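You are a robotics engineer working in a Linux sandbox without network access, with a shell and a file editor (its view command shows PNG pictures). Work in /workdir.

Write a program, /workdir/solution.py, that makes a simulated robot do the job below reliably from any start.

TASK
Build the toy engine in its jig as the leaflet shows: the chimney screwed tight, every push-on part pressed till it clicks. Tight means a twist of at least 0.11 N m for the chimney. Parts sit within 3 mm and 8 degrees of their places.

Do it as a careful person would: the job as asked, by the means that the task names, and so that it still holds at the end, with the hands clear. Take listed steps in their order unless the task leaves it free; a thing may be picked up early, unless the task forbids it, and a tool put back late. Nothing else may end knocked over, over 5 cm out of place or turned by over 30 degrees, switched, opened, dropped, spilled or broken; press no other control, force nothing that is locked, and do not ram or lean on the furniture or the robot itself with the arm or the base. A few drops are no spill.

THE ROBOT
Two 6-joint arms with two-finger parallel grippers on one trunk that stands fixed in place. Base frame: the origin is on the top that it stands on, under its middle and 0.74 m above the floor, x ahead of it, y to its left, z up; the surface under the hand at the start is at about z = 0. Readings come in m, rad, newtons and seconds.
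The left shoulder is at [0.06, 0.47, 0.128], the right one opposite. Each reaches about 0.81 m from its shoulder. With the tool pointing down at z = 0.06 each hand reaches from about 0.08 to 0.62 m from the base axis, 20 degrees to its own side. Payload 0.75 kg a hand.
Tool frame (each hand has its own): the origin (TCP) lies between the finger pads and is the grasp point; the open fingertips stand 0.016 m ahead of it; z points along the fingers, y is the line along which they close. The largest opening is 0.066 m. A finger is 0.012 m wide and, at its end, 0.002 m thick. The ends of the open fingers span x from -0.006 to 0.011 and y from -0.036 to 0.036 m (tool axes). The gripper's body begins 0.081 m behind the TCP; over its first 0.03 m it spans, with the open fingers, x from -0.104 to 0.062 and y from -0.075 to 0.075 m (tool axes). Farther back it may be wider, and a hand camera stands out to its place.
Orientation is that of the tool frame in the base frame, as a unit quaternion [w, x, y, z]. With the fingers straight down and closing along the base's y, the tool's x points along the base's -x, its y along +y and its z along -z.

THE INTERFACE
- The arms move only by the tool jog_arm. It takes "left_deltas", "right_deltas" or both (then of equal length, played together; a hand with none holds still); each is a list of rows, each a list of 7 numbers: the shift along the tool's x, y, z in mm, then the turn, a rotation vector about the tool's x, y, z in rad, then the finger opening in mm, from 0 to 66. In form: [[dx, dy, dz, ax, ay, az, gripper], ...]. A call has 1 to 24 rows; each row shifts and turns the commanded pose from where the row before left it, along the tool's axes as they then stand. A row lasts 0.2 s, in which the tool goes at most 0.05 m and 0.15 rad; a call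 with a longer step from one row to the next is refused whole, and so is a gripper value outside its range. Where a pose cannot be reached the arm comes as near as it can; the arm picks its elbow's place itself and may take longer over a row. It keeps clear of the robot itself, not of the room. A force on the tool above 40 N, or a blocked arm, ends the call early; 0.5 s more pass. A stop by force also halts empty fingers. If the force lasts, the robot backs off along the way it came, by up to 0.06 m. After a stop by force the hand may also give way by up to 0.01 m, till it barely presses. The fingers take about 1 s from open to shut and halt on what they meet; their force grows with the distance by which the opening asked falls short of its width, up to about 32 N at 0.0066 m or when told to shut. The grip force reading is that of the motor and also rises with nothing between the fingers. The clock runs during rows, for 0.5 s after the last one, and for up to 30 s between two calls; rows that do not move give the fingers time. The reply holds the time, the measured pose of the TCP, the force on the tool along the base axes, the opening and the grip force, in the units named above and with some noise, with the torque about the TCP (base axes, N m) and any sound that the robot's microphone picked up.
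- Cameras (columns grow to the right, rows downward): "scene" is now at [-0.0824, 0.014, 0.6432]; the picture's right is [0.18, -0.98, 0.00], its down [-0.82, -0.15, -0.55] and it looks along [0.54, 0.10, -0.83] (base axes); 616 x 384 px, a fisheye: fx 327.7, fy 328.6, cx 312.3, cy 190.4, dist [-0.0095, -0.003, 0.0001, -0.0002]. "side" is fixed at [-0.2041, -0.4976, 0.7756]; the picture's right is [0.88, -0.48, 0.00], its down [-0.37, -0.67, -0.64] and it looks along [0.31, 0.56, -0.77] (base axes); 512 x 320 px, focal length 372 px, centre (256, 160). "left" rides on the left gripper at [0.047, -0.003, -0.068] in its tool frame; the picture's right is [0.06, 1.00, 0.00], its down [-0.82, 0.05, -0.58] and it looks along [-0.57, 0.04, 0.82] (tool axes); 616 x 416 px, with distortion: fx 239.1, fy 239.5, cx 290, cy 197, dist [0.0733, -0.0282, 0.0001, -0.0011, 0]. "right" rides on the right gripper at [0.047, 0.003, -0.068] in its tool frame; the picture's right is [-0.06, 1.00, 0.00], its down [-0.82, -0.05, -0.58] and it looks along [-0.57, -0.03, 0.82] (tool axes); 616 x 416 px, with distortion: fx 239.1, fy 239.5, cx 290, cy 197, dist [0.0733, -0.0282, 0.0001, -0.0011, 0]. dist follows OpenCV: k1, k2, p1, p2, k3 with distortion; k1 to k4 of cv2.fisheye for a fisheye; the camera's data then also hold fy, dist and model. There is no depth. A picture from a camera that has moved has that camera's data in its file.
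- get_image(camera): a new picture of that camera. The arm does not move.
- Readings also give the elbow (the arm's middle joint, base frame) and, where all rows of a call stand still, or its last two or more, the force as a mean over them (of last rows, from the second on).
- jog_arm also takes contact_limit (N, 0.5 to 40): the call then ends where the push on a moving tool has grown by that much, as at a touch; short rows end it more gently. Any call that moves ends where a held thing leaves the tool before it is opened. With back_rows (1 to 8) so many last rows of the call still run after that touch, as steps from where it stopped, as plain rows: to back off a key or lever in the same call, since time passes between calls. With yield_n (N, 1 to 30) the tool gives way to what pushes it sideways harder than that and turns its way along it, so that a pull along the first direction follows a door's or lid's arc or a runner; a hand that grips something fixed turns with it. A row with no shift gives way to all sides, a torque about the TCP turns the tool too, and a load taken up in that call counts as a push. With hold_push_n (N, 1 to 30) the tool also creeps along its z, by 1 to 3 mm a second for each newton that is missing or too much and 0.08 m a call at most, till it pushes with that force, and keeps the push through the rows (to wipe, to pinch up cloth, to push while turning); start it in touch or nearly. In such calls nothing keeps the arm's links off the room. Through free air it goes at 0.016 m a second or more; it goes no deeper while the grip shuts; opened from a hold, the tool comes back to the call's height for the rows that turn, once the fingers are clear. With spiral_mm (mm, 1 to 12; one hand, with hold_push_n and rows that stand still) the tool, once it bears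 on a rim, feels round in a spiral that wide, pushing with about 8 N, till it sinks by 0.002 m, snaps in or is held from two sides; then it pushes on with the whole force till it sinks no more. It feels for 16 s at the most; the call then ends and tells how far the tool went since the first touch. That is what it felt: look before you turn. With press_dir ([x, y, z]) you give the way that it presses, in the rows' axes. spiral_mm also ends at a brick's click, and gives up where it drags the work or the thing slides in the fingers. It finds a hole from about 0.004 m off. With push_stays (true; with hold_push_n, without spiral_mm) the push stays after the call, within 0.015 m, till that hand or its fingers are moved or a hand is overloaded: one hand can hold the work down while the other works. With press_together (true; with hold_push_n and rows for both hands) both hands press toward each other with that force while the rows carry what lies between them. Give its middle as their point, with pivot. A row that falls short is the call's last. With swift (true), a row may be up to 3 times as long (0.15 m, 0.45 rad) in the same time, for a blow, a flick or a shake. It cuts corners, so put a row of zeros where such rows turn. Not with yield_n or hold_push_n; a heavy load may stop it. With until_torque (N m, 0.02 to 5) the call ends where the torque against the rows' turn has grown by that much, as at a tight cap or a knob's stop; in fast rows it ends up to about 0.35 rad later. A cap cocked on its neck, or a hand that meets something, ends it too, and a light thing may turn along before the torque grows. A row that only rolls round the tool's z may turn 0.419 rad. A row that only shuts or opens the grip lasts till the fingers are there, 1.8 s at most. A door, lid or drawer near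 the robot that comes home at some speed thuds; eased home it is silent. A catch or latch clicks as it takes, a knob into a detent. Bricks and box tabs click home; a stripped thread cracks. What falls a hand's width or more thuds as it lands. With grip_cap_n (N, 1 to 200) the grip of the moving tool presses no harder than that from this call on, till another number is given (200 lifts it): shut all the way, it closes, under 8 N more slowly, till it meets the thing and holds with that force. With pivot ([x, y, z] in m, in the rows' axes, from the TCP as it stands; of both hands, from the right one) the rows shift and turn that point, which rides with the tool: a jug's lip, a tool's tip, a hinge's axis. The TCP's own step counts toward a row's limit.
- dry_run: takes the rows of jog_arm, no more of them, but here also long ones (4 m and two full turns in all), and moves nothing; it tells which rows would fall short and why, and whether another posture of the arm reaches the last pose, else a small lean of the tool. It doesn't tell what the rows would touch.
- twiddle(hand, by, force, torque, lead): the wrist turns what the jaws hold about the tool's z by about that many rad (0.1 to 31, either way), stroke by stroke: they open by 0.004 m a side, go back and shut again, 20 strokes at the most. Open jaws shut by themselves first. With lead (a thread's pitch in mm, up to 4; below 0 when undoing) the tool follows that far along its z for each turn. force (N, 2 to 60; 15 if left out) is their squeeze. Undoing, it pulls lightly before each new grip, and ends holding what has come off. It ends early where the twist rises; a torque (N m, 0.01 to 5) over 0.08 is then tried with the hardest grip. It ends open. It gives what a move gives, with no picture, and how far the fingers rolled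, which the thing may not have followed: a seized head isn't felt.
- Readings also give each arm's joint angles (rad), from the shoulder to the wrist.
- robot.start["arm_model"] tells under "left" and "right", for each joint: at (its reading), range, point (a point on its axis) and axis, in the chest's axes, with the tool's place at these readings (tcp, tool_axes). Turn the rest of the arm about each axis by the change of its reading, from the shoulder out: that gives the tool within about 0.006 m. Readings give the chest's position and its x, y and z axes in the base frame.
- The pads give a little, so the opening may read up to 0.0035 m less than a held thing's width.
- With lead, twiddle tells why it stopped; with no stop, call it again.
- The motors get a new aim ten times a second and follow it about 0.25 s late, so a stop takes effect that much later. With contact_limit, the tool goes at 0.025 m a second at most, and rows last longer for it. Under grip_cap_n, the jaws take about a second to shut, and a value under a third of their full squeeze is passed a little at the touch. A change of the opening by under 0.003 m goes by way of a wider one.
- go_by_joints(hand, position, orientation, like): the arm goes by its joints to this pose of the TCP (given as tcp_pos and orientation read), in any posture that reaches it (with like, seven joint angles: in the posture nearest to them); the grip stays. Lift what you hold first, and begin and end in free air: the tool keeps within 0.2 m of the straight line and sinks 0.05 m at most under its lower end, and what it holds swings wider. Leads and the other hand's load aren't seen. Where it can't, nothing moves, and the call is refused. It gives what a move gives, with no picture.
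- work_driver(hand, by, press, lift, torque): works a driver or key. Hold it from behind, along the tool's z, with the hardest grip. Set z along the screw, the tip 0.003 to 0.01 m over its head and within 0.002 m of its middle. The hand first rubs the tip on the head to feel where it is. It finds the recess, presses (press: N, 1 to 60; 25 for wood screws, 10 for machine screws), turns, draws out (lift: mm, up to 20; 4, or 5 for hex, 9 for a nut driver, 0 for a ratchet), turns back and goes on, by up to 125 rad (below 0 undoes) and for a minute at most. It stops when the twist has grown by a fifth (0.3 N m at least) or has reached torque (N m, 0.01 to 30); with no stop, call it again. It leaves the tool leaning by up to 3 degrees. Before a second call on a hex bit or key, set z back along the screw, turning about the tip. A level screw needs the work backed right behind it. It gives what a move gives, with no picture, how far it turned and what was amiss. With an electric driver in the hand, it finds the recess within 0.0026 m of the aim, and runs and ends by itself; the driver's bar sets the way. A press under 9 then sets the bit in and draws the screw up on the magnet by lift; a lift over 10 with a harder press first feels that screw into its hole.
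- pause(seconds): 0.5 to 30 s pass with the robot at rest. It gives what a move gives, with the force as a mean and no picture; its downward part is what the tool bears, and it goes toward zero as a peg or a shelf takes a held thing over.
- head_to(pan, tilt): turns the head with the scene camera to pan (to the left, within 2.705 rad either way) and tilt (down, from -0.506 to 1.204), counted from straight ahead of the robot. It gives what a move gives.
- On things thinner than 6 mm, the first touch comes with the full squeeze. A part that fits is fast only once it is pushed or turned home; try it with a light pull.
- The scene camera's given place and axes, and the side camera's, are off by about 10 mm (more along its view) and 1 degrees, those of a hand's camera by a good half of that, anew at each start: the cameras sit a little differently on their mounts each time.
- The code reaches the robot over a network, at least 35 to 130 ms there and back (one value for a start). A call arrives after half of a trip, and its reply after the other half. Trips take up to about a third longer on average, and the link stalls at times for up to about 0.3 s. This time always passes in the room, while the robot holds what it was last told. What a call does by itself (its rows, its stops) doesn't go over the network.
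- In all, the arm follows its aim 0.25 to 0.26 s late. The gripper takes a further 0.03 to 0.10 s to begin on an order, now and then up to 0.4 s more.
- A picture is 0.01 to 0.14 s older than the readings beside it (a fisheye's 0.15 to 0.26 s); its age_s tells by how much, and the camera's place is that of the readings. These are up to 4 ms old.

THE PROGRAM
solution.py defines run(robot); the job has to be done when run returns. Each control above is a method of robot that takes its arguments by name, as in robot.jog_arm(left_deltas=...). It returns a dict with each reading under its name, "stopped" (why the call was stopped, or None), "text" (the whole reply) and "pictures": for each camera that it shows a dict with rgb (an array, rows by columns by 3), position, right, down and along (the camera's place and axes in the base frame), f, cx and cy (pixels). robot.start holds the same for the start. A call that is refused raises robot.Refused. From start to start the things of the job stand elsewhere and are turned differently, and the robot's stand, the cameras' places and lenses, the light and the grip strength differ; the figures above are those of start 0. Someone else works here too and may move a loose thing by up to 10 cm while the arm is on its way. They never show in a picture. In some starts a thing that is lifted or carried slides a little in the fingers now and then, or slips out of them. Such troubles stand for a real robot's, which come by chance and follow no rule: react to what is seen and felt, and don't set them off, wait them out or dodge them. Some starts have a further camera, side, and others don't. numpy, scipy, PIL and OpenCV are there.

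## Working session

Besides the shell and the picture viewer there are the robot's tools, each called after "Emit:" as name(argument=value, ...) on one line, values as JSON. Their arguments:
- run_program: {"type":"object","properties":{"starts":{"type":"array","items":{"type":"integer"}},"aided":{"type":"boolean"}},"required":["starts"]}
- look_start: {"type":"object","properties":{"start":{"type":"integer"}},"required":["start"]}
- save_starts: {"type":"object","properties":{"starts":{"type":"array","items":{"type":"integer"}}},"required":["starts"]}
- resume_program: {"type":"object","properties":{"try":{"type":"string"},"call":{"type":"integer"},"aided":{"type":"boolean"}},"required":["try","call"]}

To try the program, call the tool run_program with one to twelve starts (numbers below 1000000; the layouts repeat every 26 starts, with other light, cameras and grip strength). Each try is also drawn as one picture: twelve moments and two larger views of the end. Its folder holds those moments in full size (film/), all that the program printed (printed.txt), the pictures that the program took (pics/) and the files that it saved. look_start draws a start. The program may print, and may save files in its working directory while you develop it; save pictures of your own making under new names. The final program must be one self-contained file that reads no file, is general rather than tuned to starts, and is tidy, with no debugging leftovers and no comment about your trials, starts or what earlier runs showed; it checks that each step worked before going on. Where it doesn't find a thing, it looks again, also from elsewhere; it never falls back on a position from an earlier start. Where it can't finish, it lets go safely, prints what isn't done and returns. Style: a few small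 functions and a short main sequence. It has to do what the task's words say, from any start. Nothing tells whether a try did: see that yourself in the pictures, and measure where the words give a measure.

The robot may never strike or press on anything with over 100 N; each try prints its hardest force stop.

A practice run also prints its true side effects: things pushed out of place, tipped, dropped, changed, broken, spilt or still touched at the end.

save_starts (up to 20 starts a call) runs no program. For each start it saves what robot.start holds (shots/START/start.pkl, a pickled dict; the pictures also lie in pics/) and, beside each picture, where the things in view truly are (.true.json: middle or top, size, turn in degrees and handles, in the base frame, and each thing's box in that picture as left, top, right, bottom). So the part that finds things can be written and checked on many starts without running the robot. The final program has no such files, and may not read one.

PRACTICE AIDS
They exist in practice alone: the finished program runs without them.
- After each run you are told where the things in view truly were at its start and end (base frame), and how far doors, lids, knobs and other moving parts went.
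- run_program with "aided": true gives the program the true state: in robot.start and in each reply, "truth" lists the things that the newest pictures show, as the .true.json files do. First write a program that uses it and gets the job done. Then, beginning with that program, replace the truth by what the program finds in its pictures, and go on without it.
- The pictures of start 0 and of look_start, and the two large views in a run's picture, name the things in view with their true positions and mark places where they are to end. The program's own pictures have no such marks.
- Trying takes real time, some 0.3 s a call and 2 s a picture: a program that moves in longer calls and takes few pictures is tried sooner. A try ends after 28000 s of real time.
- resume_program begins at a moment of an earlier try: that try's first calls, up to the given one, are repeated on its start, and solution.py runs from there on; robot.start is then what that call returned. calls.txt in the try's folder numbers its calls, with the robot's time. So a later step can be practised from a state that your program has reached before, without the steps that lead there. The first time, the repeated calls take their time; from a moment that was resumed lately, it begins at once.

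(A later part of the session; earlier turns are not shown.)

```bash
cd /workdir && cat src/g_work.py
```

```text
# ---------------------------------------------------------------- picking up and putting down

# A way to take hold of a part: the part's pose, the tool's pose in its frame, its width between the fingers,
# and whether it can be put on like that.
Grasp = namedtuple('Grasp', 'part tool width final')
JAWS = np.array(list(product((-2, 2.3, 6.5), np.arange(-60, 60.1), range(-8, 17, 4))))


def final_tool(part, lean, cant=0):
    """The tool's pose in the part's frame as it puts the part on; the chimney is held on the wrist's axis."""
    (x, z), facing = part.hold, np.pi * (part in BODY)
    tips = pose((x - lean / 7, 0, z + abs(lean) / 15), cant * DEG * X) @ pose(turn=lean * DEG * Y) @ flat(0, 0, 0, facing)
    return tips @ FINGERS_DOWN @ inv(PAD) @ flat(PAD[0, 3] * (part.name == 'chimney'), 0)


def final_tools(bench, arm, part):
    """Those poses, the best first, that leave room by the head's pole, also for an aim that is misread and pressed lower.

    Where room is short, the hand takes the footplate farther ahead, and leans aside for the other parts.
    """
    seat, side = bench.engine @ seat_of(part), np.sign(inv(bench.jig)[1, 3])
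    ways = [(0, 0), (50, 0)] if part.name == 'footplate' else [(0, 0), (0, 2.5), (0, 5)]
    tools = [flat(ahead, 0) @ final_tool(part, lean, cant * side) for ahead, cant in ways for lean in part.leans]
    poles = alone('pole') + alone('pole', raised(arm.misreading(seat @ tools[0]), 12))
    room = [clearance(carry(seat @ tool, hand(part.width)), poles, 2.0).min() for tool in tools]
    return [tool for tool, mm in zip(tools, room) if mm > max(room) - 2.4][:len(part.leans)]


def final_grasps(bench, arm, part, where):
    """(merit, grasp) for holding the part so that it can go straight on."""
    seat = bench.engine @ seat_of(part)
    for (rank, tool), T in product(enumerate(final_tools(bench, arm, part)), where @ twins(part.name)):
        turn = gap(seat @ tool, T @ tool)[3:]
        if tilt_of(T @ tool @ FINGERS_DOWN) < 35 * DEG and abs(T[2, 1]) < 0.35:
            strain = arm.strain([raised(seat @ tool, max(part.hover + 8, 55))])[0]
            yield 25 - 2 * rank - strain - 6 * norm(turn[:2]) - 30 * abs(T[2, 1]) - abs(turn[2]), Grasp(T, tool, part.width, True)


def other_grasps(part, where):
    """(merit, grasp) for holding the part anyhow, to stand it elsewhere: the more from its top the better."""
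    where = max(where @ twins(part.name), key=lambda T: T[2, 2] - 2 * abs(T[2, 1]))
    points = SHAPES[part.name].points
    middle, lowest = carry(where, np.minimum(middle_of(part.name), points.mean(0))), carry(where, points)[:, 2].min()
    lines = [(0, np.cos(a), np.sin(a)) for a in np.arange(0, 180, 12) * DEG] if part.name == 'boiler' else np.eye(3)
    for line, side, lean, aside in product(lines @ where[:3, :3].T, (1, -1), (0, -15, 15, -30, 30, -39, 44), (0, -0.35, 0.35)):
        across, down = side * line, unit(line * line[2] - Z)
        if abs(across[2]) < 0.62:
            T = framed(middle / 1000, np.cross(across, down), across, down) @ pose(aside * size_of(part.name) * X, -lean * DEG * Y)
            tool = inv(where) @ T @ flat(0, 0, min(10, (middle[2] - lowest - 3 - abs(lean) / 12) / -T[2, 2])) @ inv(PAD)
            inside = JAWS[clearance(carry(tool, JAWS), alone(part.name), 1) < 0.5, 1]
            if len(inside) and np.ptp(inside) < 59:
                slant = tilt_of(tool @ FINGERS_DOWN) / DEG
                tool = tool @ flat(0, (inside.min() + inside.max()) / 2)
                yield -abs(lean) / 10 - slant / 10 - max(slant - 40, 0) / 2 - 30 * abs(aside), Grasp(where, tool, np.ptp(inside), False)


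def cramp(bench, arm, T, opening, part):
    """How awkward it is for the hand to come to this pose along its fingers."""
    poses = [T, T @ flat(0, 0, -35), T @ flat(0, 0, -70), raised(T, 50)]
    return arm.strain(poses).max() + max(10 - bench.room(arm, poses, min(opening, 66), part).min(), 0) ** 2 / 2


def hover_over(bench, arm, part):
    """Brings the open hand before the part, for the best grasp that the arm can take."""
    def drawbacks(T, width):
        failures = sum(np.exp(-norm(gap(T, before) / (6, 6, 6, 0.5, 0.5, 0.5)) ** 2) for before in bench.tried)
        return cramp(bench, arm, T, width + 12, part) + 25 * failures

    grasps = [*final_grasps(bench, arm, part, bench.loose[part]), *other_grasps(part, bench.loose[part])]
    grasps = best_first((merit - drawbacks(grasp.part @ grasp.tool, grasp.width), grasp) for merit, grasp in grasps)
    for merit, grasp in [pair for pair in grasps if pair[0] > -120][:12]:
        T, arm.opening = grasp.part @ grasp.tool, min(grasp.width + 12, 66)
        way = bench.plan(arm, T @ flat(0, 0, -70), [flat(x, y, -2) @ T for x, y in ((4, 4), (4, -4), (-4, -4), (-4, 4))])
        say('grasp', merit, grasp.final, grasp.width, six(grasp.tool @ FINGERS_DOWN), way and [T[:3, 3].round() for T in way])
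        if way:
            arm.go(*way)
            bench.loose[part] = grasp.part
            return grasp
    raise Trouble('the hand cannot get at it')


def see_loose(bench, view, part, mm):
    """Sets the loose part's pose from a picture; tells whether it shows there."""
    where, tilt = bench.loose[part], 2 * mm if part in bench.fallen else 0.4
    doubt = doubt_at(where, pose(centre_of(part, where)), (mm, mm, 1 + tilt / 3), (tilt, tilt, mm))
    fit = Fit(view, alone(part.name), inv(view.pose) @ where, doubt, seen_from(view, bench.others(part)))
    bench.loose[part] = view.pose @ fit.pose
    say('see', part.name, fit.quality, fit.count, six(inv(where) @ bench.loose[part]))
    return fit.quality > SHOWS


def reach_for(bench, arm, part):
    """Follows the part to where it now lies, till the hand stands before it; gives the grasp."""
    for _ in range(5):
        if part not in bench.loose:
            search_for(bench, arm, part)
        grasp, view = hover_over(bench, arm, part), arm.look()
        if part not in SLOTS and part not in bench.fallen:
            score, T = explain(bench, [view], part, grasp.part)[0]
            if score > 0.08:
                bench.loose[part] = min(T @ twins(part.name), key=lambda T: norm(gap(grasp.part, T)[3:]))
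        seen = see_loose(bench, view, part, 3)
        shift, turn = norm(gap(grasp.part, bench.loose[part]).reshape(2, 3))
        if not seen or shift > 20:
            bench.lose(part, bench.loose[part])
        elif shift < 10 and turn < 8 * DEG:
            return grasp
    raise Trouble('it is not where it seemed to be')


def pick(bench, arm, part):
    """Picks the part up; tells whether it is held so that it can go on."""
    grasp = reach_for(bench, arm, part)
    bench.tried.append(bench.loose[part] @ grasp.tool)
    depth = min(-carry(inv(grasp.tool @ PAD), SHAPES[part.name].corners)[:, 2].min(), 32)
    for back in (depth + 8, 0):
        T = bench.loose[part] @ grasp.tool
        arm.go(T @ flat(0, 0, -back - 2), pace=10)
        arm.ease(T @ flat(0, 0, -back), (1, 1, 1))
        if back and not see_loose(bench, arm.look(), part, 1.5):
            raise Trouble('it has been moved')
    shift = gap(inv(grasp.tool), inv(arm.tool) @ bench.loose[part])[:3]
    arm.grip(0)
    say('gripped', arm.gap, shift)
    if not -4.5 < arm.gap - grasp.width < 3:
        raise Trouble('the fingers missed it')
    del bench.loose[part], bench.tried[-1]
    arm.held = pose(shift * (1, 0, 1)) @ inv(grasp.tool)
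    lift(arm, part)
    see_held(bench, arm, arm.look(), 1.5)
    return grasp.final


def lift(arm, part):
    """Lifts the held part, first drawing it out from under the rim of the arm's own foot."""
    ways = (carry(arm.tool @ arm.held, SHAPES[part.name].corners) - arm.pivots[0]) * (1, 1, 0)
    under = 120 - norm(ways).min()
    if under > 0:
        arm.go(raised(arm.tool, 5), pose(under * unit(ways.mean(0))) @ raised(arm.tool, 6), pace=5)
    arm.go(raised(arm.tool, 30), pace=8)


def see_held(bench, arm, view, slack):
    """Sets the held part's pose in the hand from a picture; it may have slid by about slack mm, or by much more."""
    fits = []
    for mm in (slack, 5):
        doubt = doubt_at(arm.held, PAD, (mm, min(mm, 1.2), mm), (0.4, 1.5 * mm, 0.4))
        fits.append(Fit(view, alone(bench.todo[0].name), inv(arm.mount) @ arm.held, doubt, seen_from(view, bench.others()), mm > 0.5))
        if fits[0].quality > 0.6:
            break
    fit = fits[-1] if fits[-1].quality > fits[0].quality + 0.08 else fits[0]
    say('held', [round(fit.quality, 2) for fit in fits], six(inv(arm.held) @ arm.mount @ fit.pose))
    if fit.quality < SHOWS:
        raise Trouble('it does not show in the hand')
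    arm.held = arm.mount @ fit.pose


def let_go(arm, wider=4.5):
    """Opens by so many mm, and draws the fingers up along their faces."""
    arm.relax()
    arm.held = None
    arm.grip(arm.gap + wider)
    start = arm.tool
    up = unit(Z - start[:3, 1] * start[2, 1])
    arm.go(pose(18 * up) @ start, pace=4, free=False)
    arm.go(pose(40 * up) @ start, pace=6)
    arm.opening = min(arm.gap + 16, 66)
    arm.go(pose(40 * up + 15 * Z) @ start, pace=12)


def ways_to_stand(arm, part):
    """(merit, pose) for the held part at the origin: as near to upright as the hand's slant allows."""
    held = max(arm.held @ twins(part.name), key=lambda T: -T[2, 2])
    slant, corners = tilt_of(FINGERS_DOWN @ held), SHAPES[part.name].corners
    axis = unit(np.cross(inv(held)[:3, 2], -Z))
    for left, yaw in product({max(slant - most * DEG, 0) for most in (38, 44, 60, 75)}, (0, -25, 25, -90, 90, 180)):
        T = flat(0, 0, 0, yaw * DEG) @ pose(turn=left * axis)
        T = raised(T, -carry(T, corners)[:, 2].min())
        drop = max(8 - carry(T @ inv(held), HAND)[:, 2].min(), 0)
        heading = (T @ twins(part.name))[:, 0, 0].max()
        yield 8 * heading - left / DEG / 4 - drop / 2, raised(T, drop), held


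def put_aside(bench, arm, part):
    """Stands the held part on a free spot of the table where it is easy to take hold of."""
    corners, side, spots = SHAPES[part.name].points[::15], 1 if part in BODY else -1, []
    for (merit, T, held), x, y in product(ways_to_stand(arm, part), range(130, 300, 30), range(-120, 160, 30)):
        where = bench.jig @ flat(side * x, y) @ T
        points = carry(where, corners)
        inside = -(points[:, :2] @ bench.table[:, :2].T + bench.table[:, 2]).max()
        crowding = 30 - min(clearance(points, bench.others()).min(), inside - 15)
        spots.append((merit - crowding - arm.strain([where @ inv(held)])[0] - norm(gap(arm.tool, where)[:2]) / 100, where))
    tools = [flat(0, 0, 0, yaw_of(bench.jig)) @ rests(part.name)[0] @ tool for tool in final_tools(bench, arm, part)[:2]]
    spots = [(merit - cramp(bench, arm, where @ inv(held), arm.gap + 5, part)
              - min(cramp(bench, arm, flat(*where[:2, 3]) @ tool, part.width + 12, part) for tool in tools), where)
             for merit, where in best_first(spots)[:250]]
    for merit, where in best_first(spots)[:12]:
        way = bench.plan(arm, raised(where @ inv(held), 25), [where @ inv(held), raised(where @ inv(held), 55)])
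        say('spot', merit, six(where), bool(way))
        if way:
            arm.held = held
            arm.go(*way)
            with suppress(Trouble):
                see_held(bench, arm, arm.look(), 1)
            arm.go(raised(where @ inv(arm.held), 8), pace=5)
            arm.go(raised(where @ inv(arm.held), 1), pace=3)
            if carry(where, corners)[:, 2].min() < 4:
                arm.push(3)
            bench.lose(part, flat(*centre_of(part, where)[:2], 0, yaw_of(where)) @ rests(part.name)[0])
            if tilt_of(where) < 3 * DEG:
                bench.loose[part] = bench.fallen.pop(part)
            return let_go(arm)
    raise Trouble('there is no free spot for it')


# ---------------------------------------------------------------- putting the parts on

def see_engine(bench, view, mm, hidden_by):
    """Sets the engine's pose, as this hand finds it, from a picture."""
    group = bench.built + alone('jig', flat(0, 0, -BED))
    fit = Fit(view, group, inv(view.pose) @ bench.engine, doubt_at(bench.engine, view.pose, mm, 0.25), seen_from(view, hidden_by), mm > 1)
    say('engine', fit.quality, fit.count, np.sqrt(np.diag(fit.doubt))[:3], six(inv(bench.engine) @ view.pose @ fit.pose))
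    if fit.quality > 0.35:
        bench.engine = view.pose @ fit.pose


def sight(bench, arm, part, mm):
    view = arm.look()
    see_held(bench, arm, view, mm / 1.5)
    see_engine(bench, view, mm, alone(part.name, arm.tool @ arm.held))


def over_seat(bench, arm, part, height, x=0, y=0):
    """The tool's pose that holds the part so far from its seat."""
    return bench.engine @ seat_of(part) @ flat(x, y, height) @ inv(arm.held)


def off_seat(bench, part, T):
    """The shift (mm) and turn (degrees) of a part at T from its seat."""
    return unstep(inv(bench.engine @ seat_of(part)) @ T) / (1, 1, 1, DEG, DEG, DEG)


def line_up(bench, arm, part):
    """Brings the part over its seat, looking first from beside it, where it hides less of the engine."""
    aside = 32 * np.sign(bench.jig[:2, 1] @ bench.jig[:2, 3])
    bench.travel(arm, over_seat(bench, arm, part, part.hover + 8, y=aside + 10 * np.sign(aside)))
    arm.go(over_seat(bench, arm, part, part.hover, y=aside), pace=5)
    sight(bench, arm, part, 2)
    arm.go(over_seat(bench, arm, part, part.hover), pace=6)
    arm.ease(over_seat(bench, arm, part, part.hover), (1, 1, 3))
    sight(bench, arm, part, 0.7)
    for height in np.arange(part.hover - 8, part.entry + 3, -8):
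        arm.go(over_seat(bench, arm, part, height), pace=4)


def check_hold(bench, arm, part):
    """The fingers have to clear the engine when the part is home."""
    points = [carry(T, shape.points) for shape, T in placed(fingers(part.width), seat_of(part) @ inv(arm.held))]
    say('hold', clearance(np.vstack(points), bench.built + alone('jig', flat(0, 0, -BED))).min())
    if clearance(np.vstack(points), bench.built + alone('jig', flat(0, 0, -BED))).min() < 0.2 and bench.slid.count(part) < 3:
        bench.slid.append(part)
        raise Trouble('it has slid in the fingers')


def aim_at_seat(bench, arm, part, x=0, y=0):
    """Brings the part to just above where it may first touch."""
    arm.ease(over_seat(bench, arm, part, part.entry + 3, x, y))
    sight(bench, arm, part, 0.6)
    check_hold(bench, arm, part)
    arm.ease(over_seat(bench, arm, part, part.entry, x, y))
    say('entry', off_seat(bench, part, arm.tool @ arm.held))


def lower(bench, arm, part, x, y):
    """Lowers the part onto its seat and presses it, harder and harder while it goes in."""
    def left():
        return off_seat(bench, part, arm.tool @ arm.held)[2]

    joints = bench.loose_joints()
    for height in (part.entry - 2.5, *np.arange(part.entry - 5, -1, -7)):
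        arm.go(over_seat(bench, arm, part, height, x, y), pace=3, free=False)
        say('down', height, off_seat(bench, part, arm.tool @ arm.held))
        if left() > height + 7:
            break
    for force in (4, 8, 12, 16, 20):
        if bench.loose_joints() < joints:
            break
        arm.push(force)
        say('push', force, off_seat(bench, part, arm.tool @ arm.held), arm.reply.get(arm.side + '_mean force'))
        home = not part.clicks and left() < (5.5 if part.name == 'chimney' else 1.2)
        if force > 4 and (home or left() > part.entry - 3):
            break
    arm.relax()


def insert(bench, arm, part):
    """Tries till the part is home, each time lifting it and aiming a little elsewhere."""
    snaps = arm.snaps
    for x, y in ((0, 0), (0, 0), (0.8, 0), (-0.8, 0), (0, 0.8), (0, -0.8)):
        aim_at_seat(bench, arm, part, x, y)
        if part.name == 'roof':  # it drops in by itself, and is pressed afterwards
            return arm.go(over_seat(bench, arm, part, 4.5), pace=3, free=False)
        lower(bench, arm, part, x, y)
        if part.clicks and arm.snaps > snaps:
            return
        sight(bench, arm, part, 1.2)
        off = off_seat(bench, part, arm.tool @ arm.held)
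        say('relaxed', off)
        if not part.clicks and norm(off[:2]) < 2.6 and off[2] < (7 if part.name == 'chimney' else 3.2):
            return
        arm.go(raised(arm.tool, part.entry + 8 - off[2]), pace=4, free=False)
    raise Trouble('it does not go in')


def press_lightly(bench, arm, part):
    """Presses the roof with the shut fingertips, no harder than it takes to click: more would loosen the cab."""
    top = raised(bench.engine @ seat_of(part) @ final_tool(part, 0), SHAPES[part.name].corners[:, 2].max() - part.hold[1])
    snaps = arm.snaps
    arm.grip(0)
    arm.go(raised(top, 20), pace=8)
    arm.ease(raised(top, 5), (1, 1, 1))
    arm.go(raised(top, 3), pace=2, free=False)
    for _ in range(26):
        if arm.snaps == snaps:
            arm.send([arm.aim + arm.torques(0.7) / STIFFNESS] * 3)
            say('tip', gap(top, arm.tool)[:3], arm.reply.get(arm.side + '_mean force'))
    arm.relax()
    arm.go(raised(top, 40), pace=6, free=False)
    arm.grip(66)


def press_again(bench, arm, part, tool):
    """Takes hold of a part where it sits, and presses it till it clicks."""
    arm.opening, joints = min(part.width + 14, 66), bench.loose_joints()
    tool = seat_of(part) @ tool
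    bench.travel(arm, bench.engine @ tool @ flat(0, 0, -80))
    see_engine(bench, arm.look(), 2, alone(part.name, bench.engine @ seat_of(part)) * (part in bench.todo))
    arm.go(bench.engine @ tool @ flat(0, 0, -3), pace=6)
    arm.ease(bench.engine @ tool @ flat(0, 0, -1))
    arm.grip(0)
    for force in (4, 8, 12, 16):
        if bench.loose_joints() == joints:
            arm.push(force)
            say('again', force, gap(bench.engine @ tool, arm.tool)[:3], arm.reply.get(arm.side + '_mean force'))
    arm.relax()
    arm.grip(part.width + 14)
    arm.go(arm.tool @ flat(0, 0, -80), pace=6, free=False)


def screw_down(bench, arm, part):
    """Turns the chimney that stands on its stud, stroke by stroke, till it is tight."""
    roll, place = np.eye(6)[5] * np.sign(arm.axes[5] @ arm.rest_tool[:3, 2]), (bench.engine @ seat_of(part))[:3, 3]
    x, y, _ = unit(place * (1, 1, 0)) + unit((place - arm.pivots[0]) * (1, 1, 0))
    arm.held, enough = None, 0.22
    for stroke in range(24):
        arm.grip(40)
        start = flat(*place + (part.hold[1] + 21 - min(0.3 * stroke, 4)) * Z, np.arctan2(y, x) + 70 * DEG) @ FINGERS_DOWN
        arm.go(start)
        arm.ease(start, (0.7, 0.7, 2))
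        arm.grip(0)
        if abs(arm.gap - part.width) > 4.5:
            raise Trouble('the fingers missed it')
        arm.push(4)
        aim = arm.aim
        free = arm.send([aim + roll * angle for angle in np.arange(0.06, 2.1, 0.06)], until_torque=0.12)
        say('stroke', stroke, free, arm.gap, gap(start, arm.tool)[:3], arm.twist)
        twists = [0, 0]
        while not free and len(twists) < 25:
            arm.send([arm.aim + 0.03 * roll] * 2)
            twists.append(arm.twist)
            if min(twists[-2:]) > enough:
                say(np.array(twists))
                arm.push(8)
                return let_go(arm, 14)
        enough = enough if free else max(enough - 0.03, 0.16)
    raise Trouble('it does not get tight')


def sits(bench, arm, part, height=0):
    """Looks whether the part, let go, sits in its place, or about so high over it."""
    view = arm.look()
    see_engine(bench, view, 1.2, alone(part.name, bench.engine @ seat_of(part)))
    expected = raised(bench.engine @ seat_of(part), height)
    fit = Fit(view, alone(part.name), inv(view.pose) @ expected, spread((1.5, 1.5, 2), 1.5), seen_from(view, bench.others(part)))
    shift, turn = norm(gap(expected, view.pose @ fit.pose).reshape(2, 3))
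    say('SEAT', part.name, fit.quality, off_seat(bench, part, view.pose @ fit.pose))
    return fit.quality > 0.38 and shift < 2.6 + 2 * height and turn < 6 * DEG
```

```bash
cd /workdir && sed -n '213,$p' runs/058_start26000/log.txt | cut -c1-260 | head -150
```

```text
[326] CHECKPOINT before cell real 419 cpu 63 sim 449
[327]  >> dry_run ["left hand would fall short: row 7, 10 (row 7: the arm would meet the robot's body; short by 0.006 m and 0.0 rad; no clear posture reaches the last pose from here; it does"]
[328]  >> dry_run ["left hand would fall short: row 7, 10 (row 7: the arm would meet the robot's body; short by 0.004 m and 0.0 rad; no clear posture reaches the last pose from here; it does"]
[329]  >> dry_run ["left hand would fall short: row 7, 10 (row 7: the arm would meet the robot's body; short by 0.004 m and 0.0 rad; no clear posture reaches the last pose from here; it does"]
[330]  >> dry_run ["left hand would fall short: row 8, 11 (row 8: the arm would meet the robot's body; short by 0.01 m and 0.0 rad; no clear posture reaches the last pose from here; it does "]
[331]  >> dry_run ["left hand would fall short: row 7, 10 (row 7: the arm would meet the robot's body; short by 0.004 m and 0.0 rad; no clear posture reaches the last pose from here; it does"]
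[332]  >> dry_run ["left hand would fall short: row 7, 10 (row 7: the arm would meet the robot's body; short by 0.006 m and 0.0 rad; no clear posture reaches the last pose from here; it does"]
[332] grasp -4.25 True 14 [ 3.61 0. 19.52 0. 10. 0. ] None
[333]  >> dry_run ["left hand would fall short: row 7, 9, 10 (row 7: the arm would meet the robot's body; short by 0.017 m and 0.0 rad; no clear posture reaches the last pose from here "]
[334]  >> dry_run ["left hand would fall short: row 8, 9, 10, 11 (row 8: the arm would meet the robot's body; short by 0.022 m and 0.0 rad; no clear posture reaches the last pose from here "]
[335]  >> dry_run ["left hand would fall short: row 7, 9, 10 (row 7: the arm would meet the robot's body; short by 0.017 m and 0.0 rad; no clear posture reaches the last pose from here "]
[336]  >> dry_run ["left hand would fall short: row 8, 9, 10, 11 (row 8: the arm would meet the robot's body; short by 0.022 m and 0.0 rad; no clear posture reaches the last pose from here "]
[337]  >> dry_run ["left hand would fall short: row 7, 9, 10 (row 7: the arm would meet the robot's body; short by 0.018 m and 0.0 rad; no clear posture reaches the last pose from here "]
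[338]  >> dry_run ["left hand would fall short: row 8, 9, 10, 11 (row 8: the arm would meet the robot's body; short by 0.022 m and 0.0 rad; no clear posture reaches the last pose from here "]
[338] grasp -4.74 True 14 [ 2.3 0. 19.5 0. -0. 0. ] None
[339]  >> dry_run ["left hand would fall short: row 10 (row 10: the arm would meet the robot's body; short by 0.006 m and 0.0 rad; no clear posture reaches the last pose from here; it does w"]
[340]  >> dry_run ["left hand would fall short: row 10 (row 10: the arm would meet the robot's body; short by 0.006 m and 0.0 rad; no clear posture reaches the last pose from here; it does w"]
[341]  >> dry_run ["left hand would fall short: row 10 (row 10: the arm would meet the robot's body; short by 0.006 m and 0.0 rad; no clear posture reaches the last pose from here; it does w"]
[342]  >> dry_run ["left hand would fall short: row 11 (row 11: the arm would meet the robot's body; short by 0.006 m and 0.0 rad; no clear posture reaches the last pose from here; it does w"]
[343]  >> dry_run ["left hand would fall short: row 11 (row 11: the arm would meet the robot's body; short by 0.006 m and 0.0 rad; no clear posture reaches the last pose from here; it does w"]
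[344]  >> dry_run ["left hand would fall short: row 11 (row 11: the arm would meet the robot's body; short by 0.006 m and 0.0 rad; no clear posture reaches the last pose from here; it does w"]
[344] grasp -5.77 True 14 [ 4.56 0. 19.21 0. 18. 0. ] None
[345]  >> dry_run ["left hand would fall short: row 8, 10, 11 (row 8: the arm would meet the robot's body; short by 0.021 m and 0.0 rad; no clear posture reaches the last pose from here; it "]
[346]  >> dry_run ["left hand would fall short: row 8, 10, 11 (row 8: the arm would meet the robot's body; short by 0.021 m and 0.0 rad; no clear posture reaches the last pose from here; it "]
[347]  >> dry_run ["left hand would fall short: row 8, 10, 11 (row 8: the arm would meet the robot's body; short by 0.019 m and 0.0 rad; no clear posture reaches the last pose from here; it "]
[348]  >> dry_run ["left hand would fall short: row 7, 8, 9, 10 (row 7: the arm would meet the robot's body; short by 0.018 m and 0.0 rad; no clear posture reaches the last pose from here; i"]
[349]  >> dry_run ["left hand would fall short: row 7, 9, 10 (row 7: the arm would meet the robot's body; short by 0.017 m and 0.0 rad; no clear posture reaches the last pose from here; it d"]
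[350]  >> dry_run ["left hand would fall short: row 7, 9, 10 (row 7: the arm would meet the robot's body; short by 0.017 m and 0.0 rad; no clear posture reaches the last pose from here; it d"]
[350] grasp -6.06 True 14 [ 4.56 0. 19.21 0. 18. 0. ] None
[351]  >> dry_run ["left hand would fall short: row 7, 8, 9, 10 (row 7: the arm would meet the robot's body; short by 0.025 m and 0.0 rad; no clear posture reaches the last pose from here; i"]
[352]  >> dry_run ["left hand would fall short: row 8, 9, 10, 11 (row 8: the arm would meet the robot's body; short by 0.03 m and 0.0 rad; no clear posture reaches the last pose from here; i"]
[353]  >> dry_run ["left hand would fall short: row 7, 8, 9, 10 (row 7: the arm would meet the robot's body; short by 0.025 m and 0.0 rad; no clear posture reaches the last pose from here; i"]
[354]  >> dry_run ["left hand would fall short: row 8, 9, 10, 11 (row 8: the arm would meet the robot's body; short by 0.03 m and 0.0 rad; no clear posture reaches the last pose from here; i"]
[355]  >> dry_run ["left hand would fall short: row 7, 8, 9, 10 (row 7: the arm would meet the robot's body; short by 0.025 m and 0.0 rad; no clear posture reaches the last pose from here; i"]
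[356]  >> dry_run ["left hand would fall short: row 7, 8, 9, 10 (row 7: the arm would meet the robot's body; short by 0.025 m and 0.0 rad; no clear posture reaches the last pose from here; i"]
[356] grasp -23.1 True 14 [ 3.61 0. 19.52 0. 10. 0. ] None
[357]  >> dry_run ["left hand would fall short: row 7, 9, 10 (row 7: the arm would meet the robot's body; short by 0.009 m and 0.0 rad; no clear posture reaches the last pose from here; it d"]
[358]  >> dry_run ["left hand would fall short: row 8, 11 (row 8: the arm would meet the robot's body; short by 0.009 m and 0.0 rad; no clear posture reaches the last pose from here; it does"]
[359]  >> dry_run ["left hand would fall short: row 7, 9, 10 (row 7: the arm would meet the robot's body; short by 0.009 m and 0.0 rad; no clear posture reaches the last pose from here; it d"]
[360]  >> dry_run ["left hand would fall short: row 7, 10 (row 7: the arm would meet the robot's body; short by 0.008 m and 0.0 rad; no clear posture reaches the last pose from here; it does"]
[361]  >> dry_run ["left hand would fall short: row 8, 11 (row 8: the arm would meet the robot's body; short by 0.008 m and 0.0 rad; no clear posture reaches the last pose from here; it does"]
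[362]  >> dry_run ["left hand would fall short: row 7, 10 (row 7: the arm would meet the robot's body; short by 0.008 m and 0.0 rad; no clear posture reaches the last pose from here; it does"]
[362] grasp -24.71 False 14.0 [10.65 -0. 17.24 0. 39. -0. ] None
[363]  >> dry_run ["left hand would fall short: row 7, 9, 10 (row 7: the arm would meet the robot's body; short by 0.014 m and 0.0 rad; no clear posture reaches the last pose from here; it d"]
[364]  >> dry_run ["left hand would fall short: row 7, 9, 10 (row 7: the arm would meet the robot's body; short by 0.014 m and 0.0 rad; no clear posture reaches the last pose from here; it d"]
[365]  >> dry_run ["left hand would fall short: row 7, 10 (row 7: the arm would meet the robot's body; short by 0.013 m and 0.0 rad; no clear posture reaches the last pose from here; it does"]
[366]  >> dry_run ["left hand would fall short: row 7, 10 (row 7: the arm would meet the robot's body; short by 0.013 m and 0.0 rad; no clear posture reaches the last pose from here; it does"]
[367]  >> dry_run ["left hand would fall short: row 8, 11 (row 8: the arm would meet the robot's body; short by 0.013 m and 0.0 rad; no clear posture reaches the last pose from here; it does"]
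[368]  >> dry_run ["left hand would fall short: row 7, 10 (row 7: the arm would meet the robot's body; short by 0.014 m and 0.0 rad; no clear posture reaches the last pose from here; it does"]
[368] grasp -25.46 False 14.0 [17.41 0. 18.21 0. 30. -0. ] None
[369]  >> dry_run ["left hand would fall short: row 11, 13, 14 (row 11: the arm would meet the robot's body; short by 0.019 m and 0.0 rad; no clear posture reaches the last pose from here; i"]
[370]  >> dry_run ["left hand would fall short: row 11, 13, 14 (row 11: the arm would meet the robot's body; short by 0.019 m and 0.0 rad; no clear posture reaches the last pose from here; i"]
[371]  >> dry_run ["left hand would fall short: row 11, 12, 13, 14 (row 11: the arm would meet the robot's body; short by 0.021 m and 0.0 rad; no clear posture reaches the last pose from her"]
[372]  >> dry_run ["left hand would fall short: row 11, 13, 14 (row 11: the arm would meet the robot's body; short by 0.019 m and 0.0 rad; no clear posture reaches the last pose from here; i"]
[373]  >> dry_run ["left hand would fall short: row 11, 13, 14 (row 11: the arm would meet the robot's body; short by 0.019 m and 0.0 rad; no clear posture reaches the last pose from here; i"]
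[374]  >> dry_run ["left hand would fall short: row 11, 12, 13, 14 (row 11: the arm would meet the robot's body; short by 0.019 m and 0.0 rad; no clear posture reaches the last pose from her"]
[374] grasp -25.61 False 14.0 [ 13.43 0. 20.51 46.59 0. 173.87] None
[375]  >> dry_run ["left hand would fall short: row 11, 14 (row 11: the arm would meet the robot's body; short by 0.01 m and 0.0 rad; no clear posture reaches the last pose from here; it doe"]
[376]  >> dry_run ["left hand would fall short: row 11, 14 (row 11: the arm would meet the robot's body; short by 0.01 m and 0.0 rad; no clear posture reaches the last pose from here; it doe"]
[377]  >> dry_run ["left hand would fall short: row 11, 14 (row 11: the arm would meet the robot's body; short by 0.01 m and 0.0 rad; no clear posture reaches the last pose from here; it doe"]
[378]  >> dry_run ["left hand would fall short: row 11, 14 (row 11: the arm would meet the robot's body; short by 0.01 m and 0.0 rad; no clear posture reaches the last pose from here; it doe"]
[379]  >> dry_run ["left hand would fall short: row 11, 14 (row 11: the arm would meet the robot's body; short by 0.01 m and 0.0 rad; no clear posture reaches the last pose from here; it doe"]
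[380]  >> dry_run ["left hand would fall short: row 11, 14 (row 11: the arm would meet the robot's body; short by 0.01 m and 0.0 rad; no clear posture reaches the last pose from here; it doe"]
[380] grasp -25.69 False 14.0 [ 8.54 0. 19.77 67.43 0. 166.89] None
[381]  >> dry_run ["left hand would fall short: row 7, 8, 9, 10 (row 7: the arm would meet the robot's body; short by 0.024 m and 0.0 rad; no clear posture reaches the last pose from here; i"]
[382]  >> dry_run ["left hand would fall short: row 7, 8, 9, 10 (row 7: the arm would meet the robot's body; short by 0.024 m and 0.0 rad; no clear posture reaches the last pose from here; i"]
[383]  >> dry_run ["left hand would fall short: row 8, 9, 10, 11 (row 8: the arm would meet the robot's body; short by 0.026 m and 0.0 rad; no clear posture reaches the last pose from here; "]
[384]  >> dry_run ["left hand would fall short: row 7, 8, 9, 10 (row 7: the arm would meet the robot's body; short by 0.025 m and 0.0 rad; no clear posture reaches the last pose from here; i"]
[385]  >> dry_run ["left hand would fall short: row 8, 9, 10, 11 (row 8: the arm would meet the robot's body; short by 0.026 m and 0.0 rad; no clear posture reaches the last pose from here; "]
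[386]  >> dry_run ["left hand would fall short: row 7, 8, 9, 10 (row 7: the arm would meet the robot's body; short by 0.025 m and 0.0 rad; no clear posture reaches the last pose from here; i"]
[386] grasp -30.41 False 14.0 [ 8.53 -0. 18.21 0. 30. -0. ] None
[387]  >> dry_run ["left hand would fall short: row 10 (row 10: the arm would meet the robot's body; short by 0.004 m and 0.0 rad; no clear posture reaches the last pose from here; it does w"]
[388]  >> dry_run ["left hand would fall short: row 10 (row 10: the arm would meet the robot's body; short by 0.004 m and 0.0 rad; no clear posture reaches the last pose from here; it does w"]
[389]  >> dry_run ["left hand would fall short: row 11 (row 11: the arm would meet the robot's body; short by 0.004 m and 0.0 rad; no clear posture reaches the last pose from here; it does w"]
[390]  >> dry_run ["left hand would fall short: row 10 (row 10: the arm would meet the robot's body; short by 0.004 m and 0.0 rad; no clear posture reaches the last pose from here; it does w"]
[391]  >> dry_run ["left hand would fall short: row 10 (row 10: the arm would meet the robot's body; short by 0.004 m and 0.0 rad; no clear posture reaches the last pose from here; it does w"]
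[392]  >> dry_run ["left hand would fall short: row 11 (row 11: the arm would meet the robot's body; short by 0.004 m and 0.0 rad; no clear posture reaches the last pose from here; it does w"]
[392] grasp -32.67 False 14.0 [19.53 0. 17.24 0. 39. -0. ] None
[393]  >> dry_run ["left hand would fall short: row 14 (row 14: the arm would meet the robot's body; short by 0.003 m and 0.0 rad; no clear posture reaches the last pose from here; it does w"]
[394]  >> dry_run ["left hand would fall short: row 14 (row 14: the arm would meet the robot's body; short by 0.003 m and 0.0 rad; no clear posture reaches the last pose from here; it does w"]
[395]  >> dry_run ["left hand would fall short: row 14 (row 14: the arm would meet the robot's body; short by 0.003 m and 0.0 rad; no clear posture reaches the last pose from here; it does w"]
[396]  >> dry_run ["left hand would fall short: row 14 (row 14: the arm would meet the robot's body; short by 0.003 m and 0.0 rad; no clear posture reaches the last pose from here; it does w"]
[397]  >> dry_run ["left hand would fall short: row 14 (row 14: the arm would meet the robot's body; short by 0.003 m and 0.0 rad; no clear posture reaches the last pose from here; it does w"]
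[398]  >> dry_run ["left hand would fall short: row 14 (row 14: the arm would meet the robot's body; short by 0.003 m and 0.0 rad; no clear posture reaches the last pose from here; it does w"]
[398] grasp -41.13 False 14.0 [ 17.42 0. 19.77 67.43 0. 166.89] None
[398] TROUBLE cell the hand cannot get at it [163.17 -47.88 109.26 126.73 126.61 -0.75] 41.7
[405]  >> jog_arm ["stopped in row 16 (left hand : the arm was blocked (arm near the robot's body ; the commanded pose is now the measured one"]
[405] TROUBLE cell stopped in row 16 (left hand : the arm was blocked (arm near the robot's body ; the commanded pose is now the measured one [ 183. 343.15 93.35 -116.7 -114.85 23.9 ] 65.9
[416] explain 0.01 [( 0.35 ,  [ -29., 29., 0., -0., -0., -119.]  , ( 0.1 ,  [ -37., 14., 0., -0., -0., -119.]  , ( 0.09 ,  [-21., 43., 0., 0., 0., 61.]  ]
[416] FOUND cell 0.35 [ 149.07 374.27 0. -0. -0. -119.13]
[417]  >> dry_run ["left hand would fall short: row 5, 6, 7, 8 (row 5: the arm would meet the robot's body; short by 0.041 m and 0.017 rad; no clear posture reaches the last pose from here "]
[418]  >> dry_run ["left hand would fall short: row 5, 6, 7, 8 (row 5: the arm would meet the robot's body; short by 0.041 m and 0.017 rad; no clear posture reaches the last pose from here "]
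[419]  >> dry_run ["left hand would fall short: row 2, 5, 6, 7, 8 (row 2: the arm would meet the robot's body; short by 0.006 m and 0.052 rad; no clear posture reaches the last pose from her"]
[420]  >> dry_run ["left hand would fall short: row 5, 6, 7, 8 (row 5: the arm would meet the robot's body; short by 0.041 m and 0.017 rad; no clear posture reaches the last pose from here "]
[421]  >> dry_run ["left hand would fall short: row 2, 5, 6, 7, 8 (row 2: the arm would meet the robot's body; short by 0.006 m and 0.052 rad; no clear posture reaches the last pose from her"]
[422]  >> dry_run ["left hand would fall short: row 5, 6, 7, 8 (row 5: the arm would meet the robot's body; short by 0.041 m and 0.017 rad; no clear posture reaches the last pose from here "]
[422] grasp -2.05 True 14 [ 3.61 0. 19.52 0. 10. 0. ] None
[423]  >> dry_run ["left hand would fall short: row 5, 6, 7, 8 (row 5: the arm would meet the robot's body; short by 0.045 m and 0.017 rad; no clear posture reaches the last pose from here "]
[424]  >> dry_run ["left hand would fall short: row 5, 6, 7, 8 (row 5: the arm would meet the robot's body; short by 0.045 m and 0.017 rad; no clear posture reaches the last pose from here "]
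[425]  >> dry_run ["left hand would fall short: row 5, 6, 7, 8 (row 5: the arm would meet the robot's body; short by 0.045 m and 0.017 rad; no clear posture reaches the last pose from here "]
[426]  >> dry_run ["left hand would fall short: row 5, 6, 7, 8 (row 5: the arm would meet the robot's body; short by 0.045 m and 0.017 rad; no clear posture reaches the last pose from here "]
[427]  >> dry_run ["left hand would fall short: row 5, 6, 7, 8 (row 5: the arm would meet the robot's body; short by 0.045 m and 0.017 rad; no clear posture reaches the last pose from here "]
[428]  >> dry_run ["left hand would fall short: row 5, 6, 7, 8 (row 5: the arm would meet the robot's body; short by 0.045 m and 0.017 rad; no clear posture reaches the last pose from here "]
[428] grasp -2.8 True 14 [ 4.56 0. 19.21 0. 18. 0. ] None
[429]  >> dry_run ["left hand would fall short: row 5, 6, 7, 8 (row 5: the arm would meet the robot's body; short by 0.029 m and 0.0 rad; no clear posture reaches the last pose from here "]
[430]  >> dry_run ["left hand would fall short: row 5, 6, 7, 8 (row 5: the arm would meet the robot's body; short by 0.029 m and 0.0 rad; no clear posture reaches the last pose from here "]
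[431]  >> dry_run ["left hand would fall short: row 5, 6, 7, 8 (row 5: the arm would meet the robot's body; short by 0.029 m and 0.0 rad; no clear posture reaches the last pose from here "]
[432]  >> dry_run ["left hand would fall short: row 5, 6, 7, 8 (row 5: the arm would meet the robot's body; short by 0.029 m and 0.0 rad; no clear posture reaches the last pose from here "]
[433]  >> dry_run ["left hand would fall short: row 5, 6, 7, 8 (row 5: the arm would meet the robot's body; short by 0.029 m and 0.0 rad; no clear posture reaches the last pose from here "]
[434]  >> dry_run ["left hand would fall short: row 2, 5, 6, 7, 8 (row 2: the arm would meet the robot's body; short by 0.01 m and 0.07 rad; no clear posture reaches the last pose from here "]
[434] grasp -4.68 True 14 [ 4.56 0. 19.21 0. 18. 0. ] None
[435]  >> dry_run ["left hand would fall short: row 5, 6, 7, 8 (row 5: the arm would meet the robot's body; short by 0.057 m and 0.017 rad; no clear posture reaches the last pose from here "]
[436]  >> dry_run ["left hand would fall short: row 5, 6, 7, 8 (row 5: the arm would meet the robot's body; short by 0.055 m and 0.017 rad; no clear posture reaches the last pose from here "]
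[437]  >> dry_run ["left hand would fall short: row 5, 6, 7, 8 (row 5: the arm would meet the robot's body; short by 0.057 m and 0.017 rad; no clear posture reaches the last pose from here "]
[438]  >> dry_run ["left hand would fall short: row 5, 6, 7, 8 (row 5: the arm would meet the robot's body; short by 0.057 m and 0.017 rad; no clear posture reaches the last pose from here "]
[439]  >> dry_run ["left hand would fall short: row 5, 6, 7, 8 (row 5: the arm would meet the robot's body; short by 0.055 m and 0.017 rad; no clear posture reaches the last pose from here "]
[440]  >> dry_run ["left hand would fall short: row 5, 6, 7, 8 (row 5: the arm would meet the robot's body; short by 0.057 m and 0.017 rad; no clear posture reaches the last pose from here "]
[440] grasp -4.7 True 14 [ 2.3 0. 19.5 0. -0. 0. ] None
[441]  >> dry_run ["left hand would fall short: row 5, 6, 7, 8 (row 5: the arm would meet the robot's body; short by 0.056 m and 0.017 rad; no clear posture reaches the last pose from here "]
[442]  >> dry_run ["left hand would fall short: row 5, 6, 7, 8 (row 5: the arm would meet the robot's body; short by 0.056 m and 0.017 rad; no clear posture reaches the last pose from here "]
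[443]  >> dry_run ["left hand would fall short: row 5, 6, 7, 8 (row 5: the arm would meet the robot's body; short by 0.056 m and 0.017 rad; no clear posture reaches the last pose from here "]
[444]  >> dry_run ["left hand would fall short: row 5, 6, 7, 8 (row 5: the arm would meet the robot's body; short by 0.056 m and 0.017 rad; no clear posture reaches the last pose from here "]
[445]  >> dry_run ["left hand would fall short: row 5, 6, 7, 8 (row 5: the arm would meet the robot's body; short by 0.056 m and 0.017 rad; no clear posture reaches the last pose from here "]
[446]  >> dry_run ["left hand would fall short: row 5, 6, 7, 8 (row 5: the arm would meet the robot's body; short by 0.056 m and 0.017 rad; no clear posture reaches the last pose from here "]
[446] grasp -11.36 True 14 [ 3.61 0. 19.52 0. 10. 0. ] None
[447]  >> dry_run ["left hand would fall short: row 11, 12, 13, 14 (row 11: the arm would meet the robot's body; short by 0.019 m and 0.0 rad; no clear posture reaches the last pose from her"]
[448]  >> dry_run ["left hand would fall short: row 11, 12, 13, 14 (row 11: the arm would meet the robot's body; short by 0.019 m and 0.0 rad; no clear posture reaches the last pose from her"]
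[449]  >> dry_run ["left hand would fall short: row 11, 12, 13, 14 (row 11: the arm would meet the robot's body; short by 0.02 m and 0.0 rad; no clear posture reaches the last pose from here"]
[449] grasp -23.95 False 14.0 [ 8.54 0. 19.77 67.43 0. 166.89] None
[450]  >> dry_run ["left hand would fall short: row 7, 8, 9, 10 (row 7: the arm would meet the robot's body; short by 0.022 m and 0.0 rad; no clear posture reaches the last pose from here "]
[451]  >> dry_run ["left hand would fall short: row 7, 8, 9, 10 (row 7: the arm would meet the robot's body; short by 0.022 m and 0.0 rad; no clear posture reaches the last pose from here "]
[452]  >> dry_run ["left hand would fall short: row 7, 8, 9, 10 (row 7: the arm would meet the robot's body; short by 0.022 m and 0.0 rad; no clear posture reaches the last pose from here "]
[453]  >> dry_run ["left hand would fall short: row 7, 8, 9, 10 (row 7: the arm would meet the robot's body; short by 0.022 m and 0.0 rad; no clear posture reaches the last pose from here "]
[454]  >> dry_run ["left hand would fall short: row 7, 8, 9, 10 (row 7: the arm would meet the robot's body; short by 0.022 m and 0.0 rad; no clear posture reaches the last pose from here "]
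[455]  >> dry_run ["left hand would fall short: row 7, 8, 9, 10 (row 7: the arm would meet the robot's body; short by 0.022 m and 0.0 rad; no clear posture reaches the last pose from here "]
[455] grasp -24.71 False 14.0 [10.65 -0. 17.24 0. 39. 0. ] None
[456]  >> dry_run ["left hand would fall short: row 7, 8, 9, 10 (row 7: the arm would meet the robot's body; short by 0.026 m and 0.0 rad; no clear posture reaches the last pose from here; i"]
[457]  >> dry_run ["left hand would fall short: row 7, 8, 9, 10 (row 7: the arm would meet the robot's body; short by 0.026 m and 0.0 rad; no clear posture reaches the last pose from here; i"]
[458]  >> dry_run ["left hand would fall short: row 7, 8, 9, 10 (row 7: the arm would meet the robot's body; short by 0.026 m and 0.0 rad; no clear posture reaches the last pose from here; i"]
[459]  >> dry_run ["left hand would fall short: row 7, 8, 9, 10 (row 7: the arm would meet the robot's body; short by 0.026 m and 0.0 rad; no clear posture reaches the last pose from here; i"]
[460]  >> dry_run ["left hand would fall short: row 7, 8, 9, 10 (row 7: the arm would meet the robot's body; short by 0.026 m and 0.0 rad; no clear posture reaches the last pose from here; i"]
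[461]  >> dry_run ["left hand would fall short: row 7, 8, 9, 10 (row 7: the arm would meet the robot's body; short by 0.026 m and 0.0 rad; no clear posture reaches the last pose from here; i"]
[461] grasp -25.96 False 14.0 [17.41 -0. 18.21 0. 30. 0. ] None
[462]  >> dry_run ["left hand would fall short: row 11, 12, 13, 14 (row 11: the arm would meet the robot's body; short by 0.035 m and 0.017 rad; no clear posture reaches the last pose from h"]
[463]  >> dry_run ["left hand would fall short: row 11, 12, 13, 14 (row 11: the arm would meet the robot's body; short by 0.035 m and 0.017 rad; no clear posture reaches the last pose from h"]
[464]  >> dry_run ["left hand would fall short: row 11, 12, 13, 14 (row 11: the arm would meet the robot's body; short by 0.035 m and 0.017 rad; no clear posture reaches the last pose from h"]
[464] grasp -26.2 False 14.0 [ 13.43 -0. 20.51 46.59 0. 173.87] None
[465]  >> dry_run ["left hand would fall short: row 11, 12, 13, 14 (row 11: the arm would meet the robot's body; short by 0.047 m and 0.017 rad; no clear posture reaches the last pose from h"]
[466]  >> dry_run ["left hand would fall short: row 11, 12, 13, 14 (row 11: the arm would meet the robot's body; short by 0.047 m and 0.017 rad; no clear posture reaches the last pose from h"]
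[466] grasp -30.15 False 14.0 [ 4.54 0. 20.51 46.59 0. 173.87] None
```

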